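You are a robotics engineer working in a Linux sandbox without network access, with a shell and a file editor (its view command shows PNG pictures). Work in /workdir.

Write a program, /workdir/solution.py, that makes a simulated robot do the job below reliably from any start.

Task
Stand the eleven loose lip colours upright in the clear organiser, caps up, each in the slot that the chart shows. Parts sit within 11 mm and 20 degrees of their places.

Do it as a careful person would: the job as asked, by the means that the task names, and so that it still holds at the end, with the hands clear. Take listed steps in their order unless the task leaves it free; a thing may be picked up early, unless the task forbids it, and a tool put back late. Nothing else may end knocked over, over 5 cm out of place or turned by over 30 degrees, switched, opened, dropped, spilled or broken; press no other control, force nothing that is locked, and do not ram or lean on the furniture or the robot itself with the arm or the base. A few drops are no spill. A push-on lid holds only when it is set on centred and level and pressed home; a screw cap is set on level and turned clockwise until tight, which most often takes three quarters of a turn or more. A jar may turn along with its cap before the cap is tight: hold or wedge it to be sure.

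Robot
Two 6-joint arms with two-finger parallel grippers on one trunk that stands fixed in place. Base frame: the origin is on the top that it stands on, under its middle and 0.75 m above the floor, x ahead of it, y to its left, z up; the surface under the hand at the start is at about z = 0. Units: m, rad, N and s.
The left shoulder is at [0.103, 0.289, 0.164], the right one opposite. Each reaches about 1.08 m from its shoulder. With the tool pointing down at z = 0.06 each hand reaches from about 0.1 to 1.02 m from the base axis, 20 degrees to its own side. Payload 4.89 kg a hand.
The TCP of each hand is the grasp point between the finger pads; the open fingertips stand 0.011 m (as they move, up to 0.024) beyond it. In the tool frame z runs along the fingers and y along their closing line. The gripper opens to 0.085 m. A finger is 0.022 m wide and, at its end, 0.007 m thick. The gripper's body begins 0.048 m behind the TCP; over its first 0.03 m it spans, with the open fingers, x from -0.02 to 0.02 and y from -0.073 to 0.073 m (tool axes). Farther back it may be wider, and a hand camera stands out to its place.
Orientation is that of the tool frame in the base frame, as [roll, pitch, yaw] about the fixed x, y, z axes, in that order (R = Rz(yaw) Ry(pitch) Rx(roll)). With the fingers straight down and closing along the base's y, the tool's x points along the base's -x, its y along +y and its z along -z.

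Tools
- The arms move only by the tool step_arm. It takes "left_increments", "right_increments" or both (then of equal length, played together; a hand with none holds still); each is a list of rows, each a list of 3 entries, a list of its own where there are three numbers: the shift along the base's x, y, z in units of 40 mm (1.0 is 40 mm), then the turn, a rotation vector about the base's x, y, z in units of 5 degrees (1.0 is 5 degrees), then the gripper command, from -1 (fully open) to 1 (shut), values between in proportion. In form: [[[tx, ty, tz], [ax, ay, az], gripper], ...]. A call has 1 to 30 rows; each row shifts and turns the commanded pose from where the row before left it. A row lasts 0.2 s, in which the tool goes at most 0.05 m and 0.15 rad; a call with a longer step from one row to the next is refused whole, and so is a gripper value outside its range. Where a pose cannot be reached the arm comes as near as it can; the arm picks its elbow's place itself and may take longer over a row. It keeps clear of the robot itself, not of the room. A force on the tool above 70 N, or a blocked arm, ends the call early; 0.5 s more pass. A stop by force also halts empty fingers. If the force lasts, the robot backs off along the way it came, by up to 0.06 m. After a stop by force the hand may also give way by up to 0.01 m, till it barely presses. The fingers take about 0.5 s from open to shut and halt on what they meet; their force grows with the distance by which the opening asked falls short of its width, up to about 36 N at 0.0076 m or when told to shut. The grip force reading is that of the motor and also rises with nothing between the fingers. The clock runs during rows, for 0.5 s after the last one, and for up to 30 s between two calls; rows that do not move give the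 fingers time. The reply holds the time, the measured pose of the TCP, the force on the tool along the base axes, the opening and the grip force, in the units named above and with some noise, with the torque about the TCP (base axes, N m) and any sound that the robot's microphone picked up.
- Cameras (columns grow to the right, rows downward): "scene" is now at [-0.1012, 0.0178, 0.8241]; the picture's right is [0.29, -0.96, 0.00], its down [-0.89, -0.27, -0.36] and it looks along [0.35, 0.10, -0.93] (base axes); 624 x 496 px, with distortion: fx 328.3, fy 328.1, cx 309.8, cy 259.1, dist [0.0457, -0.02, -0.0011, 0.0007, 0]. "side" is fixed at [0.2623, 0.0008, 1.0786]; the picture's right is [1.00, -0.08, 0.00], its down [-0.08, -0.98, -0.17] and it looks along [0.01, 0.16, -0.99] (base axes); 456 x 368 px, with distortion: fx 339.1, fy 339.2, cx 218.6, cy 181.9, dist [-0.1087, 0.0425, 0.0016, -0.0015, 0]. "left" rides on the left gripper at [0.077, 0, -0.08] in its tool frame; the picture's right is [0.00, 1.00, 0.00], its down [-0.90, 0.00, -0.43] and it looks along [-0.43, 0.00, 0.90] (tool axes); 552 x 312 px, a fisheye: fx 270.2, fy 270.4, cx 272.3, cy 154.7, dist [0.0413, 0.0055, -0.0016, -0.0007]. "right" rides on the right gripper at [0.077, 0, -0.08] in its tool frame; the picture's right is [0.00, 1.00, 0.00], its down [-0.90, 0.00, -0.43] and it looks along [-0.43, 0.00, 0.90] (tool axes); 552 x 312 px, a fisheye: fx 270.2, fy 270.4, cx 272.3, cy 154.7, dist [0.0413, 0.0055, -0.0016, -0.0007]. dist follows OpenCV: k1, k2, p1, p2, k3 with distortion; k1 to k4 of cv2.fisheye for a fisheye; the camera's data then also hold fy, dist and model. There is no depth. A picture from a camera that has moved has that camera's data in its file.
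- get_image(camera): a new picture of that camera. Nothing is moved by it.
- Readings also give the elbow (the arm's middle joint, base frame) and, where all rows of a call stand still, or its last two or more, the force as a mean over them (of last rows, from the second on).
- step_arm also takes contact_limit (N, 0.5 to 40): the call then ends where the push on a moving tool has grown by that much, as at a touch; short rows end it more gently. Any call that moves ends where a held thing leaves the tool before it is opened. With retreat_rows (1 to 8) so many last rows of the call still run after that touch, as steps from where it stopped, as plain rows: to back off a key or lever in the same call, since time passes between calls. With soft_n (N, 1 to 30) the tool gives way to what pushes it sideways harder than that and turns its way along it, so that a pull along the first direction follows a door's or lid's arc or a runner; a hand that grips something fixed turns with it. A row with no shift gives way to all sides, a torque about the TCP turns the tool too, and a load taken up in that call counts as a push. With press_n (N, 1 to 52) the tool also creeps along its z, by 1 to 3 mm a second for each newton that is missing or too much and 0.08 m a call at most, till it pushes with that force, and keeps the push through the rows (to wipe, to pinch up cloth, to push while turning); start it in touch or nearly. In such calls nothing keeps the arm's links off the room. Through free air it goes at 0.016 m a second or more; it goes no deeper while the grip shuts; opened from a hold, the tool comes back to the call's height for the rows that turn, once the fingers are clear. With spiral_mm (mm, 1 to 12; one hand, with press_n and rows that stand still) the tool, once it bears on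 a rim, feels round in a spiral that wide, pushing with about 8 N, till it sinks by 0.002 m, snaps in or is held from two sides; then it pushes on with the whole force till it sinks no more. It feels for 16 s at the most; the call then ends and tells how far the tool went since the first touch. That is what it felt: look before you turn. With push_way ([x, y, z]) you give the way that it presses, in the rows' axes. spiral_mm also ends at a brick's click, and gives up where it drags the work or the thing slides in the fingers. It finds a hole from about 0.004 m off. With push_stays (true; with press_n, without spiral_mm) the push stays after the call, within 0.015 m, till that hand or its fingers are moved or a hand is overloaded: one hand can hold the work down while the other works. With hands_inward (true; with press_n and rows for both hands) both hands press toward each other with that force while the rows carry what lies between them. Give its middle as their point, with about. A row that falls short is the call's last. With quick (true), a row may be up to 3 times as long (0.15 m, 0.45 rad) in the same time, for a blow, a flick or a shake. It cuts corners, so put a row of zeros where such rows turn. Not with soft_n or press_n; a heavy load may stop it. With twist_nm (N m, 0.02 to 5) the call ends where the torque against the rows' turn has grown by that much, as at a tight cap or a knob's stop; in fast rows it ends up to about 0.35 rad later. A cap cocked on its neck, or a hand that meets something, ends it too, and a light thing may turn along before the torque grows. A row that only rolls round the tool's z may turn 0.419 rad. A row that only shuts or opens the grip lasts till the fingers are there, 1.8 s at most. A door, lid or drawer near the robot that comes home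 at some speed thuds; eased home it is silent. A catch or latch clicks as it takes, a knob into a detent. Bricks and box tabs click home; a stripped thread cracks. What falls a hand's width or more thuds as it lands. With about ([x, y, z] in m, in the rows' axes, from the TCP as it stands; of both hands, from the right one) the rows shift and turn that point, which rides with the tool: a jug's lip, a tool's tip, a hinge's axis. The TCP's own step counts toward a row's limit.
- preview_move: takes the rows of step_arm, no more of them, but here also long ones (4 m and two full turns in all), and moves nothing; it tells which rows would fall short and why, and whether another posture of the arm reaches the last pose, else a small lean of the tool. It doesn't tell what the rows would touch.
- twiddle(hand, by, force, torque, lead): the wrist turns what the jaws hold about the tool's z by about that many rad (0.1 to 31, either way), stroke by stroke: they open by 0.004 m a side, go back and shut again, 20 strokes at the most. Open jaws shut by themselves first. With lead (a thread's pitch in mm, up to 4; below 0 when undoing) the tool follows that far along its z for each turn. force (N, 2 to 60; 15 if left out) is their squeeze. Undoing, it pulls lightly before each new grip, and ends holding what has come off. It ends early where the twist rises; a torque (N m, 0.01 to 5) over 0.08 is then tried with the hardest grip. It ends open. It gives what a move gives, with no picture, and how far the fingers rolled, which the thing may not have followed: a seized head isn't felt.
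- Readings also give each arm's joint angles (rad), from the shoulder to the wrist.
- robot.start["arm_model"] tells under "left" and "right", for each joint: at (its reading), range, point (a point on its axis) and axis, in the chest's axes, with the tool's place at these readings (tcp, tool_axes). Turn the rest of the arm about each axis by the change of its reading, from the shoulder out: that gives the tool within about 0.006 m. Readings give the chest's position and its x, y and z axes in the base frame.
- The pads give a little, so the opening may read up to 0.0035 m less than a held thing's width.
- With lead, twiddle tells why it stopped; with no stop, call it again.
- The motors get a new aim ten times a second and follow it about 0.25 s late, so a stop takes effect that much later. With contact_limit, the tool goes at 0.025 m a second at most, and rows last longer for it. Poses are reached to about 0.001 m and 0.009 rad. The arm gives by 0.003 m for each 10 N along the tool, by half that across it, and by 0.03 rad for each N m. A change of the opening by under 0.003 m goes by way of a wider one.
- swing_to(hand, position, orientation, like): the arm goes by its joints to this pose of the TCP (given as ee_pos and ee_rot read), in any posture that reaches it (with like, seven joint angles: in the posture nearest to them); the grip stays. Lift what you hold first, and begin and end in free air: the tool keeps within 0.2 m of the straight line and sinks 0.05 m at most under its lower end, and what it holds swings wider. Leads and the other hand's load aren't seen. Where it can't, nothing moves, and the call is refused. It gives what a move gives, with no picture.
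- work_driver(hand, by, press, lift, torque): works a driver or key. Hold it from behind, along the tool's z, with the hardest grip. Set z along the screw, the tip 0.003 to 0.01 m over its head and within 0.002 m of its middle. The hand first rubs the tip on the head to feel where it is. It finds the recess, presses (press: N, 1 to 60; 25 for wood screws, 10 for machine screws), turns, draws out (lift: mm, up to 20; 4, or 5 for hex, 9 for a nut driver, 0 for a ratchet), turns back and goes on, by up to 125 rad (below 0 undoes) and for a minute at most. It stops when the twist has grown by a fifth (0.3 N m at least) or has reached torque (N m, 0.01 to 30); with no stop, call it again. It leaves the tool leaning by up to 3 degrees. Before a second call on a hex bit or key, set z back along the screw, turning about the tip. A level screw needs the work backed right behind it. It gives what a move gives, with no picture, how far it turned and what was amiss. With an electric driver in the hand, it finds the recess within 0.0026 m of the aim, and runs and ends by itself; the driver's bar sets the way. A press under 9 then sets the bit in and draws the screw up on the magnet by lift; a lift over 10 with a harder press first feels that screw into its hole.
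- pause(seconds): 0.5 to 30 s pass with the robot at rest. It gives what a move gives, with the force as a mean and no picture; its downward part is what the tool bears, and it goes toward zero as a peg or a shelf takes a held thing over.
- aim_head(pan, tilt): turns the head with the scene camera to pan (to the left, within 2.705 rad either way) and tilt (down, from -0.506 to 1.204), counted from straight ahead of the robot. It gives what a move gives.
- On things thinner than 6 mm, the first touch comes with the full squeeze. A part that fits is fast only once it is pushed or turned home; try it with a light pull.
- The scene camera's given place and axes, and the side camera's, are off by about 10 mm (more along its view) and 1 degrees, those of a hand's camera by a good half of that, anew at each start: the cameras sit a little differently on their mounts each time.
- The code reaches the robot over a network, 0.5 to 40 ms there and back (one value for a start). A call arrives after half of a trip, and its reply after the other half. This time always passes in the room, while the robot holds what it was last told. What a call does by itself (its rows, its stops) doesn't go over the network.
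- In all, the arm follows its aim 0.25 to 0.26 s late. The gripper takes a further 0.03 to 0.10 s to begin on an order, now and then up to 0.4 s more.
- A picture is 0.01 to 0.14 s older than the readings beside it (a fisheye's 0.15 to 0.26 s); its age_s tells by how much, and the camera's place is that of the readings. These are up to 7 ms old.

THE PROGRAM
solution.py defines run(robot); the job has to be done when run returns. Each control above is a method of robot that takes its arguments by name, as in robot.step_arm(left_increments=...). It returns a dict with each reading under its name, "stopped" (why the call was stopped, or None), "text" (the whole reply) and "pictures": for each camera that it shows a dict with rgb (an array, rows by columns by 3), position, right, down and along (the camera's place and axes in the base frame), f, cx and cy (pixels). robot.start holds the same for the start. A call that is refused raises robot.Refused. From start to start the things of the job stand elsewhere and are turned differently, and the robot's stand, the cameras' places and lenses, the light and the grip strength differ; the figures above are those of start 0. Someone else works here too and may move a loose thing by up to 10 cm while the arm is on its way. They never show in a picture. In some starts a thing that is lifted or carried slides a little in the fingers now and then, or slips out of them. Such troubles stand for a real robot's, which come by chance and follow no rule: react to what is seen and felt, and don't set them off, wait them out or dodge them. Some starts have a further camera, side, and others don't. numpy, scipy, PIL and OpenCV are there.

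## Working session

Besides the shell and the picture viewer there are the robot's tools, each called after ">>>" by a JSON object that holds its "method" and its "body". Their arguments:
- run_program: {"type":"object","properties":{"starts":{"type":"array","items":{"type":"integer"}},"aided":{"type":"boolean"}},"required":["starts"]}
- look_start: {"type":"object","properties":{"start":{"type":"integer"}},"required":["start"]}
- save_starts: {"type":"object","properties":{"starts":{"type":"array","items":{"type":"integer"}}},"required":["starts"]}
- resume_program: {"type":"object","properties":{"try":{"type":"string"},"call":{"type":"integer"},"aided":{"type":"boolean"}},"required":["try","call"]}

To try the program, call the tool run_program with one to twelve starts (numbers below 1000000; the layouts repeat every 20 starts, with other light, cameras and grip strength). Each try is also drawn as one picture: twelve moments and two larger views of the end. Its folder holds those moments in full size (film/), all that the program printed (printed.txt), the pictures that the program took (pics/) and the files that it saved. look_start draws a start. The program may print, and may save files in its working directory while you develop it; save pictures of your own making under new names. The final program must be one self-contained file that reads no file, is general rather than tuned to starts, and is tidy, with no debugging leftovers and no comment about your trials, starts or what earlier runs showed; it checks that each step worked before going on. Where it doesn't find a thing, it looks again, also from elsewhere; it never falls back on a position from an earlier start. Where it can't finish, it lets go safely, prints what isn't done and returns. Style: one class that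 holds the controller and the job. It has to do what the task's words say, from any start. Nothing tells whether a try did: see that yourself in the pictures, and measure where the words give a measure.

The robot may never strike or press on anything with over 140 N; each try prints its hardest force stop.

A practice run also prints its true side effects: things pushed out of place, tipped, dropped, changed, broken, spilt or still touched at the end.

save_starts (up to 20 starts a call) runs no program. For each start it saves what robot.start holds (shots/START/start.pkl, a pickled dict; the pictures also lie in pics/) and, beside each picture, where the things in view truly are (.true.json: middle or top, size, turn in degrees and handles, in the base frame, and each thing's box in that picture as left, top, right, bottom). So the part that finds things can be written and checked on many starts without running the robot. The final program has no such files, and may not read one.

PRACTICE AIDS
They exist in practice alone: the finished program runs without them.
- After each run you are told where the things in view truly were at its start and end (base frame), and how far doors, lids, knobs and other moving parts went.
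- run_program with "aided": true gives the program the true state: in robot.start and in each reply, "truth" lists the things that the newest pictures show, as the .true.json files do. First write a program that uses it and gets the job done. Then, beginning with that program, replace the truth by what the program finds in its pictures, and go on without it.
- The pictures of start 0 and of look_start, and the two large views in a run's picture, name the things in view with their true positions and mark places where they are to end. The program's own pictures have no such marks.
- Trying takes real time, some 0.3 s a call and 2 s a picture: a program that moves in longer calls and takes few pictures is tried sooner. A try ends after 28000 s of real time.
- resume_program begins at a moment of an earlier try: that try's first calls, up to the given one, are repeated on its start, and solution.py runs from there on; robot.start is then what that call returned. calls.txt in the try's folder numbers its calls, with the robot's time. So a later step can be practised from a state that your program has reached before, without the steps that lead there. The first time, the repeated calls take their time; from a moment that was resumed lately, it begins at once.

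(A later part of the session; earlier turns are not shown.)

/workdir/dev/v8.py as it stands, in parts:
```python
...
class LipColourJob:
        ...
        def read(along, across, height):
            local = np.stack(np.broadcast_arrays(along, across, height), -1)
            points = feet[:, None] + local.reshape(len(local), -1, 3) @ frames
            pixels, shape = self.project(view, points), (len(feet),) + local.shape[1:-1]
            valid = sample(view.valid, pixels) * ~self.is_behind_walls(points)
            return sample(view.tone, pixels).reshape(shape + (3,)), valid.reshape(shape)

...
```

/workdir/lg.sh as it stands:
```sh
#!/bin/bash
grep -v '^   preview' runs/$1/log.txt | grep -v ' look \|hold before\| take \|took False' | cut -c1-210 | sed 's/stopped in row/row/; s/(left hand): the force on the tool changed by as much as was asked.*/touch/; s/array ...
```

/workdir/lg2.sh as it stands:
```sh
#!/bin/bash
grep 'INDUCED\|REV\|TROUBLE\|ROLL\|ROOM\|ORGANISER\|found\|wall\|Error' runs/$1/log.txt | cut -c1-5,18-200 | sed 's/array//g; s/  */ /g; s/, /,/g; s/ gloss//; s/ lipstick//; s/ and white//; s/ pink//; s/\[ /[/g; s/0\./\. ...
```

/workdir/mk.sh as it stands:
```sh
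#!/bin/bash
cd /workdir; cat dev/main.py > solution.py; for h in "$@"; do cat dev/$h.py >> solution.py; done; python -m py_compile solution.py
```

```bash
cd /workdir && for s in 44 46; do echo "== $s"; ./lg2.sh 027_start$s; done
```

```text
== 44
 50 INDUCED red 6 11
 52 ! red left fingers
 77 REV red desk true [-48,103,11] t90 err [-.8,.5,-1.0]
 77 found red true [-48,103,11] t90 err [-.8,.5,-1.0]
 81 MAKE ROOM red
 106 ! fingers did not get hold of red
 284 INDUCED yellow 0 8
 286 ! yellow left fingers
 311 REV yellow PLACED true [13,14,32] t0 err [.1,-.4,.0]
 311 found yellow PLACED true [13,14,32] t0 err [.1,-.4,.0]
 363 INDUCED cherry 4 5
 365 ! cherry left fingers
 390 REV cherry PLACED true [16,-39,40] t0 err [-2.0,.3,-.5]
 390 found cherry PLACED true [16,-39,40] t0 err [-2.0,.3,-.5]
 419 INDUCED coral 1 8
 421 ! coral left fingers
 445 REV coral lost missing; true [38,39,42] t0
 505 found coral missing; true [38,39,42] t0
 505 ! coral was not found
 590 ! coral was not found
 601 wall .09499999999999999
 601 INDUCED lilac 0 0
 603 ! lilac left fingers
 628 REV lilac desk true [-13,-16,8] t89 err [-.7,.1,1.0]
 692 found lilac true [-13,-16,8] t89 err [-.7,.1,1.0]
 716 REV lilac desk true [-13,-16,8] t89 err [-.8,-.7,1.0]
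 716 MAKE ROOM lilac
 728 INDUCED nude 0 0
 730 ! nude left fingers
 755 REV nude off true [-14,-16,23] t87 err [-.4,-.0,-.5]
 819 REV nude off true [-14,-16,23] t87 err [-.3,.3,.2]
 819 found nude true [-14,-16,23] t87 err [-.3,.3,.2]
 843 REV nude off true [-14,-16,23] t87 err [-.8,.3,-.2]
 843 MAKE ROOM nude
 888 ! fingers did not get hold of nude
 912 REV nude desk true [-40,-34,7] t90 err [-.5,-.7,-.5]
1019 REV lilac desk true [-13,-15,8] t89 err [-.6,-1.2,1.0]
1019 REV coral lost missing; true [39,39,42] t0
1019 ROLL lilac [.323 -.168 .009] [-.03 1. .]
1030 ROLL lilac [.31 -.169 .009] [-.05 1. .]
1105 REV cherry off true [15,-29,38] t25 err [.7,.3,1.3]
1165 REV cherry off true [15,-29,38] t25 err [.4,.1,1.2]
1165 found coral missing; true [39,39,42] t0
1165 ! coral was not found
1189 REV cherry off true [15,-29,38] t25 err [1.4,-.1,1.1]
1189 MAKE ROOM cherry
1189 ! fingers have no room at cherry
1213 REV cherry off true [15,-29,38] t25 err [1.0,.8,1.4]
1213 ! fingers have no room at cherry
1237 REV cherry off true [15,-29,38] t25 err [.9,.7,1.3]
1237 ! fingers have no room at cherry
1262 REV cherry off true [15,-29,38] t25 err [1.0,.4,1.3]
1322 REV cherry off true [15,-29,38] t25 err [-.1,.1,1.1]
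1322 ! coral was not found
1346 REV cherry off true [15,-29,38] t25 err [.7,.8,1.4]
1346 ! fingers have no room at cherry
1371 REV cherry off true [15,-29,38] t25 err [.2,.4,1.2]
1431 REV cherry off true [15,-29,38] t25 err [.2,-.0,1.2]
1431 ! coral was not found
1478 REV cherry off true [15,-29,38] t25 err [1.3,1.0,1.4]
1478 ! fingers have no room at cherry
1502 REV cherry off true [15,-29,38] t25 err [.2,.3,1.1]
== 46
 93 INDUCED rose 0 5
 95 ! rose left fingers
 120 REV rose off true [11,-11,38] t0 err [-.5,-.9,.1]
 120 found rose true [11,-11,38] t0 err [-.5,-.9,.1]
 144 REV rose off true [11,-11,38] t0 err [-1.3,-.3,.1]
 209 INDUCED mauve 18 20
 211 ! mauve left fingers
 236 REV mauve off true [-40,44,16] t75 err [-2.6,.6,.8]
 236 found mauve true [-40,44,16] t75 err [-2.6,.6,.8]
 260 REV mauve off true [-40,44,16] t75 err [-1.9,.3,.4]
 321 INDUCED pale 13 17
 323 ! pale left fingers
 348 REV pale desk true [-6,116,9] t90 err [-2.7,-1.1,.0]
 348 found pale true [-6,116,9] t90 err [-2.7,-1.1,.0]
 417 ! yellow left fingers
 421 found yellow true [21,332,11] t90 err [-7.1,-16.0,18.0]
 508 INDUCED grey 4 5
 510 ! grey left fingers
 535 REV grey off true [39,-38,50] t17 err [-.5,-.1,-.8]
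 535 found grey true [39,-38,50] t17 err [-.5,-.1,-.8]
 559 REV grey off true [39,-38,50] t17 err [-1.1,-.6,-.2]
 559 MAKE ROOM grey
 596 REV grey off true [39,-38,50] t17 err [-.3,-.8,-1.2]
 707 INDUCED coral 6 24
 709 ! coral left fingers
 714 found coral true [-46,-66,7] t90 err [-.5,-.9,.0]
 738 REV coral desk true [-46,-66,7] t90 err [-.6,-1.6,.0]
 800 ORGANISER [3.0000e-04 -2.6000e-03 1.0412e+00 .0000e+00]
 804 INDUCED nude 2 4
 806 ! nude left fingers
 831 REV nude off true [-10,112,20] t70 err [-1.1,2.3,2.1]
 831 found nude true [-10,112,20] t70 err [-1.1,2.3,2.1]
 855 REV nude off true [-10,112,20] t70 err [-2.3,2.8,2.1]
 901 wall .09499999999999999
 901 INDUCED lilac 0 0
 903 ! lilac left fingers
 928 REV lilac desk true [-20,-20,8] t89 err [-1.1,-.7,1.0]
 928 found lilac true [-20,-20,8] t89 err [-1.1,-.7,1.0]
 952 REV lilac desk true [-20,-20,8] t89 err [-1.1,-.8,1.0]
 952 MAKE ROOM lilac
 952 ROLL lilac [.317 -.175 .009] [-.07 1. .]
 965 ROLL lilac [.305 -.173 .009] [-.11 .99 .]
 984 ! fingers did not get hold of lilac
 996 ! fingers did not get hold of lilac
1008 ! fingers did not get hold of lilac
1034 INDUCED lilac 27 29
1037 ! lilac left fingers
1062 REV lilac off true [-4,-117,20] t68 err [-.7,-1.3,1.5]
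1062 found lilac true [-4,-117,20] t68 err [-.7,-1.3,1.5]
1086 REV lilac off true [-4,-117,20] t68 err [-.4,-1.2,1.8]
1111 ! left arm did not get where it was sent
```

```bash
cd /workdir && cat > tmp/nat.py <<'E'
import glob,re
n=0
for d in sorted(glob.glob('runs/0*_start*')):
    try: L=open(d+'/log.txt').read().split('\n')
    except: 
        continue
    n+=1
    for i,l in enumerate(L):
        if 'left the fingers' in l and not any('INDUCED' in x for x in L[max(i-4,0):i]):
            stop=[x for x in L[max(i-3,0):i] if x.startswith('   stop')]
            took=[x for x in L[:i] if 'took True' in x][-1]
            f=[x for x in L[i:] if '  found' in x][:1]
            print(d[5:],l[:5],l.split('the ')[1][:8],'| took',re.findall(r'\[.*?\]',took)[0],'| stop',stop and re.findall(r'\[.*?\]',stop[-1])[0],'|',f and f[0][19:90])
print(n)
E
python tmp/nat.py; grep -h "left the" runs/025_*/printed.txt
```

```text
020_start1  199  yellow g | took [0.193, 0.285, 0.028, 7.998, -40.222] | stop [] | []
020_start1  256  pale pin | took [0.222, -0.114, 0.026, -2.899, -0.229] | stop [] | []
020_start16  137  pale pin | took [0.374, 0.113, 0.027, 75.951, -45.092] | stop [] | []
020_start16  194  black li | took [0.283, 0.003, 0.028, -85.175, 19.882] | stop [] | []
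020_start16  407  nude glo | took [0.241, -0.121, 0.025, -6.394, 0.115] | stop [] | []
021_start0   48  yellow g | took [0.217, 0.287, 0.027, -8.342, -20.283] | stop [0.2778, 0.2849, 0.0771] | found yellow gloss (array([0.228, 0.28 , 0.011]), array([-1.  ,  0.01, 
021_start0  502  pale pin | took [0.233, -0.101, 0.026, 1.466, -0.115] | stop [0.3206, 0.058, 0.0552] | found pale pink gloss (array([ 0.285, -0.033,  0.009]), array([-0.67,  
021_start2   65  yellow g | took [0.395, 0.117, 0.028, 76.81, -45.034] | stop [0.3769, 0.0797, 0.1199] | found yellow gloss (array([0.396, 0.096, 0.011]), array([0.13, 0.99, 0.
021_start3  231  rose glo | took [0.311, 0.082, 0.027, 90.389, -44.805] | stop [0.2938, 0.0616, 0.1424] | found rose gloss (array([0.263, 0.023, 0.006]), array([0.19, 0.98, 0.  
021_start3  516  lilac gl | took [0.174, -0.244, 0.026, 2.097, 0.115] | stop [0.2242, 0.0729, 0.0554] | found lilac gloss (array([ 0.242, -0.053,  0.009]), array([-0.41,  0.91
021_start5  368  coral gl | took [0.389, 0.07, 0.027, 88.098, -45.206] | stop [0.389, 0.071, 0.1896] | found coral gloss (array([ 0.389, -0.023,  0.007]), array([-0.,  1.,  0
021_start7  241  pale pin | took [0.274, -0.162, 0.026, -8.628, -0.115] | stop [0.3254, -0.0521, 0.1358] | found pale pink gloss (array([ 0.291, -0.199,  0.009]), array([-0.92,  
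021_start7  370  coral gl | took [0.223, -0.207, 0.026, -6.795, -0.286] | stop [0.2755, -0.0365, 0.0551] | found coral gloss (array([ 0.313, -0.149,  0.007]), array([-0.96,  0.27
021_start7  464  lilac gl | took [0.258, -0.249, 0.026, 1.294, -0.0] | stop [0.2759, 0.0122, 0.0545] | found lilac gloss (array([ 0.315, -0.1  ,  0.009]), array([-0.76,  0.65
021_start8  436  lilac gl | took [0.224, -0.321, 0.025, -26.619, -0.0] | stop [0.237, -0.2828, 0.1] | found lilac gloss (array([ 0.258, -0.336,  0.009]), array([-0.9 ,  0.43
021_start9  238  pale pin | took [0.278, -0.22, 0.026, 10.233, -0.115] | stop [0.3608, 0.0226, 0.1019] | found pale pink gloss (array([ 0.354, -0.03 ,  0.009]), array([0.16, 0.
021_start9  428  lilac gl | took [0.235, -0.327, 0.026, 1.982, -0.172] | stop [0.2859, 0.0237, 0.0759] | found lilac gloss (array([ 0.261, -0.069,  0.009]), array([-0.1 ,  0.99
022_start0   80  rose glo | took [0.229, 0.228, 0.028, 8.686, -20.111] | stop [0.3663, 0.1835, 0.0573] | found rose gloss (array([0.351, 0.161, 0.006]), array([-0.64,  0.77,  0
022_start10 1066  yellow g | took [0.301, 0.156, 0.027, -124.423, 0.115] | stop [] | found yellow gloss (array([0.289, 0.15 , 0.011]), array([0.68, 0.74, 0.
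022_start10     r {tube.na | took [0.406, 0.081, 0.027, 89.473, -44.92] | stop [] | []
022_start10 Runti lilac gl | took [0.406, 0.081, 0.027, 89.473, -44.92] | stop [] | []
022_start13  275  mauve gl | took [0.218, 0.038, 0.026, 10.175, 0.057] | stop [0.3672, 0.0699, 0.0555] | found mauve gloss (array([0.349, 0.013, 0.008]), array([-0.57,  0.82,  
022_start13  349  yellow g | took [0.225, 0.16, 0.026, -0.435, -0.0] | stop [0.3881, 0.0734, 0.0453] | found yellow gloss (array([0.377, 0.033, 0.011]), array([0., 1., 0.])) 
022_start14  913  coral gl | took [0.266, -0.172, 0.118, 31.203, 63.083] | stop [0.2933, -0.1527, 0.122] | found coral gloss (array([ 0.33 , -0.119,  0.012]), array([-0.42, -0.42
022_start15  303  black li | took [0.38, 0.162, 0.027, 91.764, -45.264] | stop [0.3683, 0.1376, 0.0897] | found black lipstick (array([0.366, 0.12 , 0.01 ]), array([-0.06,  1.  
023_start19  149  mauve gl | took [0.375, 0.072, 0.026, 75.378, -44.977] | stop [0.3156, -0.116, 0.0752] | found mauve gloss  true [-8, 50, 24] t66 err [-2.3, -0.1, -0.7]
023_start19  828  lilac gl | took [0.365, -0.272, 0.095, 45.412, 45.206] | stop [0.3628, -0.1772, 0.1773] | []
023_start32  443  cherry g | took [0.234, -0.072, 0.026, 7.883, -0.115] | stop [0.306, 0.0212, 0.057] | found cherry gloss  true [-54, 100, 8] t90 err [-0.5, -0.9, -0.5]
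026_start36  433  yellow g | took [0.23, 0.209, 0.025, -2.211, -0.0] | stop [] | found yellow gloss  true [6, 200, 11] t90 err [-1.9, -1.6, 0.0]
026_start37  276  mauve gl | took [0.296, 0.167, 0.026, 55.84, -45.321] | stop [0.2805, 0.0131, 0.1238] | found mauve gloss  true [-13, 183, 8] t90 err [-0.4, -1.8, -0.5]
026_start37  763  lilac gl | took [0.2, -0.262, 0.026, 4.904, -0.115] | stop [0.2284, -0.0631, 0.0573] | found lilac gloss  true [-29, 17, 8] t89 err [0.4, -0.5, 1.0]
026_start39  496  nude glo | took [0.332, 0.182, 0.026, 75.321, -44.863] | stop [0.3334, 0.1555, 0.0938] | found nude gloss  true [-22, 276, 7] t90 err [-0.4, -0.4, -0.5]
027_start37  273  mauve gl | took [0.252, -0.088, 0.076, -27.708, 17.533] | stop [] | found mauve gloss  true [-42, 238, 8] t90 err [-0.2, -0.9, -0.5]
027_start37  831  lilac gl | took [0.2, -0.262, 0.026, 4.675, -0.229] | stop [0.2265, -0.2294, 0.0751] | found lilac gloss  true [-67, -150, 8] t89 err [1.6, -0.2, 1.0]
027_start40  181  black li | took [0.387, 0.16, 0.028, 89.301, -44.92] | stop [0.3041, 0.0313, 0.1029] | found black lipstick  true [-3, 208, 10] t90 err [0.7, -1.3, -0.5]
027_start46  417  yellow g | took [0.37, 0.215, 0.029, 75.321, -44.805] | stop [0.353, 0.1428, 0.0959] | found yellow gloss  true [21, 332, 11] t90 err [-7.1, -16.0, 18.0]
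55
Trouble: the rose gloss left the fingers
Trouble: the rose gloss left the fingers
Trouble: the cherry gloss left the fingers
Trouble: the cherry gloss left the fingers
```

```bash
cd /workdir && ./lg.sh 027_start46 | sed -n '/^ 952/,/^1143/p' | cut -c1-220 | head -90
```

```text
 952 1385.2 2430 REV lilac gloss desk true [-20,-20,8] t89 err [-1.1,-0.8,1.0]
 952 1385.2 2430 inspect lilac gloss (([ 0.317,-0.175,0.009]),([-0.07,1. ,0. ])) true [-20,-20,8] t89 err [-1.1,-0.8,1.0]
 952 1385.2 2431 MAKE ROOM lilac gloss
 952 1385.2 2431 ROLL lilac gloss [ 0.317 -0.175 0.009] [-0.07 1. 0. ]
 stop 956 [0.3169,-0.1448,0.0407] [-1.1,-0.5,0.8] row 18 touch
 stop 957 [0.3153,-0.1445,0.0402] [0.9,0.2,-0.8] row 3 touch
 stop 958 [0.3166,-0.1442,0.0405] [0.2,0.4,-0.2] row 3 touch
 stop 959 [0.3167,-0.1443,0.0405] [0.1,-0.5,0.0] row 2 touch
 961 1415.8 2465 rolled [ 0.301 -0.176 0.009] [0.28,-0.147,0.059,3.701,12.319]
 965 1419.7 2473 inspect lilac gloss (([ 0.305,-0.173,0.009]),([-0.11,0.99,0. ])) true [-35,-20,8] t89 err [-0.2,1.1,1.0]
 965 1419.7 2474 MAKE ROOM lilac gloss
 965 1419.7 2474 ROLL lilac gloss [ 0.305 -0.173 0.009] [-0.11 0.99 0. ]
 stop 969 [0.3093,-0.1415,0.0399] [-0.7,-0.6,0.6] row 16 touch
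 stop 970 [0.3093,-0.1414,0.0399] [0.4,0.7,0.4] row 3 touch
 972 1433.8 2495 rolled [ 0.289 -0.174 0.009] [0.276,-0.145,0.064,6.623,-0.0]
 976 1441.0 2506 inspect lilac gloss (([ 0.289,-0.176,0.009]),([-0.12,0.99,0. ])) true [-51,-21,8] t89 err [-0.0,-1.5,1.0]
 984 1449.4 2517 TROUBLE the fingers did not get hold of the lilac gloss
 988 1452.7 2524 inspect lilac gloss (([ 0.282,-0.164,0.009]),([0.1 ,0.99,0. ])) true [-50,-9,8] t89 err [-0.7,-1.0,1.0]
 996 1461.8 2534 TROUBLE the fingers did not get hold of the lilac gloss
1000 1464.8 2541 inspect lilac gloss (([ 0.28 ,-0.159,0.009]),([0.17,0.99,0. ])) true [-49,-4,8] t89 err [-1.0,-2.0,1.0]
1008 1473.6 2552 TROUBLE the fingers did not get hold of the lilac gloss
1012 1476.4 2558 inspect lilac gloss (([ 0.287,-0.14 ,0.009]),([0.08,1. ,0. ])) true [-46,15,8] t89 err [-0.4,-1.5,1.0]
1018 1490.3 2575 took True [0.295,-0.032,0.026,84.889,-53.973] w 0.0185
 stop 1022 [0.3871,0.1331,0.0261] [-0.2,1.5,1.7] row 5 touch
1024 1500.2 2589 laid [0.387,0.133,0.055,90.275,-54.087]
1028 1503.0 2595 inspect lilac gloss (([0.389,0.023,0.009]),([-0.02,1. ,0. ])) true [52,178,8] t89 err [-0.2,-1.0,1.0]
1033 1507.8 2602 took True [0.386,0.119,0.028,90.962,-45.206] w 0.0184
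1034 1507.8 2605 INDUCED lilac gloss 27 29
1037 1517.0 2618 TROUBLE the lilac gloss left the fingers
1037 1517.0 2618 search ['lilac gloss']
1038 1518.1 2619 review 14 None
1062 1538.3 2673 REV lilac gloss off true [-4,-117,20] t68 err [-0.7,-1.3,1.5]
1062 1538.3 2673 found lilac gloss true [-4,-117,20] t68 err [-0.7,-1.3,1.5]
1062 1538.3 2673 review 15 lilac gloss
1086 1577.3 2752 REV lilac gloss off true [-4,-117,20] t68 err [-0.4,-1.2,1.8]
1086 1577.3 2752 inspect lilac gloss (([ 0.311,-0.263,0.008]),([0.57,0.73,0.37])) true [-4,-117,20] t68 err [-0.4,-1.2,1.8]
1093 1609.1 2801 took True [0.334,-0.233,0.084,-127.173,-21.83] w 0.0174
 stop 1096 [0.3857,0.0745,0.03] [-0.5,0.3,1.2] row 8 touch
 stop 1098 [0.3855,0.0719,0.0301] [-0.1,0.5,0.6] row 3 touch
1100 1623.0 2832 laid [0.385,0.073,0.061,-90.218,-0.115]
1104 1631.2 2848 inspect lilac gloss (([0.386,0.023,0.009]),([0.02,1. ,0. ])) true [51,179,8] t89 err [-0.2,-1.7,1.0]
1109 1635.7 2856 took True [0.388,0.119,0.028,89.186,-44.863] w 0.0183
 stop 1111 [0.2773,0.118,0.0861] [1.0,0.2,-0.8] ["left hand out of reach,approached as far as the arm can: row 7 (row 7: the arm would meet the robot's body; short by 0.004 m and 0.0 rad)"]
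1111 1638.2 2862 TROUBLE the left arm did not get where it was sent
 stop 1115 [0.3865,0.173,0.0277] [0.9,-0.1,0.2] row 4 touch
1117 1646.6 2879 laid [0.386,0.172,0.058,90.218,-45.206]
1117 1646.6 2879 review 16 None
1143 1677.1 2945 end; previews 224
```

```bash
cd /workdir && ./lg.sh 027_start44 | sed -n '/^ 40[0-9]/,/^ 446/p' | cut -c1-220 | head -30; grep -h -B3 'did not get where' runs/02[1-7]*/log.txt | cut -c1-260
```

```text
 405 610.5 1141 laid [0.386,0.075,0.055,-89.988,0.057]
 410 620.0 1156 inspect coral gloss (([0.387,0.026,0.007]),([-0.02,1. ,0. ])) true [50,177,7] t90 err [-0.1,-0.9,0.0]
 415 625.6 1164 took True [0.385,0.124,0.026,91.421,-45.206] w 0.0145
 419 632.5 1179 hold true [39,42,157] t1 err [-0.0,-0.6,0.5]
 419 632.5 1180 INDUCED coral gloss 1 8
 stop 420 [0.3586,-0.0661,0.1916] [-0.1,0.4,-0.4] ['heard: thud']
 421 635.7 1184 TROUBLE the coral gloss left the fingers
 421 635.7 1184 search ['coral gloss']
 421 635.7 1184 review 4 None
 445 656.4 1240 REV coral gloss lost missing; true [38,39,42] t0
 481 718.6 1344 review 5 None 0.28
 505 742.8 1403 REV coral gloss lost missing; true [38,39,42] t0
 505 742.8 1406 found coral gloss missing; true [38,39,42] t0
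 505 742.8 1406 TROUBLE the coral gloss was not found
 505 742.8 1406 search ['coral gloss']
 506 762.5 1420 review 6 None
 530 783.4 1475 REV coral gloss lost missing; true [38,39,42] t0
 566 847.2 1567 review 7 None 0.28
 590 870.5 1615 REV coral gloss lost missing; true [38,39,42] t0
 590 870.5 1617 found coral gloss missing; true [38,39,42] t0
 590 870.5 1617 TROUBLE the coral gloss was not found
 594 893.6 1637 inspect lilac gloss (([ 0.305,-0.262,0.009]),([-0.99,0.16,0. ])) true [-67,-140,8] t89 err [0.5,-0.4,1.0]
 599 899.9 1645 took True [0.258,-0.255,0.026,-9.259,-0.229] w 0.0165
 601 903.8 1651 wall 0.09499999999999999
 601 903.8 1651 INDUCED lilac gloss 0 0
 stop 602 [0.3223,-0.1156,0.1207] [-0.6,-0.3,-0.6] ['heard: thud']
 603 905.9 1653 TROUBLE the lilac gloss left the fingers
 603 905.9 1653 search ['lilac gloss','coral gloss']
 604 907.4 1654 review 8 None
 628 928.9 1719 REV lilac gloss desk true [-13,-16,8] t89 err [-0.7,0.1,1.0]
 144  230.3  542 look 28 close_views [0.204, 0.01, 0.117, -40.198, 44.863]
   stop 146 [0.2027, 0.0101, 0.1162] [0.6, 1.0, 0.0]  ["left hand out of reach, approached as far as the arm can: row 8 (row 8: the arm would meet the robot's body; short by 0.013 m and 0.122 rad)"]
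 146  232.7  545 inspect black lipstick (array([ 0.248, -0.028,  0.   ]), array([0., 0., 1.])) err foot [-0.8  0.7  0. ] top [-0.8  0.7 -0. ]
 146  232.7  545 TROUBLE the left arm did not get where it was sent
--
 114  191.0  390 look 18 <genexpr> [0.203, 0.011, 0.116, -40.026, 45.092]
   stop 116 [0.2024, 0.0097, 0.1166] [0.4, 0.9, -0.1]  ["left hand out of reach, approached as far as the arm can: row 10 (row 10: the arm would meet the robot's body; short by 0.013 m and 0.122 rad)"]
 116  193.7  393 inspect black lipstick (array([ 0.248, -0.029,  0.   ]), array([0., 0., 1.])) true [-38, 87, 14] t0 err [-0.8, 0.0, 0.0]
 116  193.7  393 TROUBLE the left arm did not get where it was sent
--
1104 1631.2 2848 take lilac gloss 1
1109 1635.7 2856   took True [0.388, 0.119, 0.028, 89.186, -44.863] w 0.0183
   stop 1111 [0.2773, 0.118, 0.0861] [1.0, 0.2, -0.8]  ["left hand out of reach, approached as far as the arm can: row 7 (row 7: the arm would meet the robot's body; short by 0.004 m and 0.0 rad)"]
1111 1638.2 2862 TROUBLE the left arm did not get where it was sent
```

```bash
cd /workdir && ./mk.sh && cmp solution.py dev/main.py && cp solution.py dev/final_v8.py
```

```text
(no output)
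```

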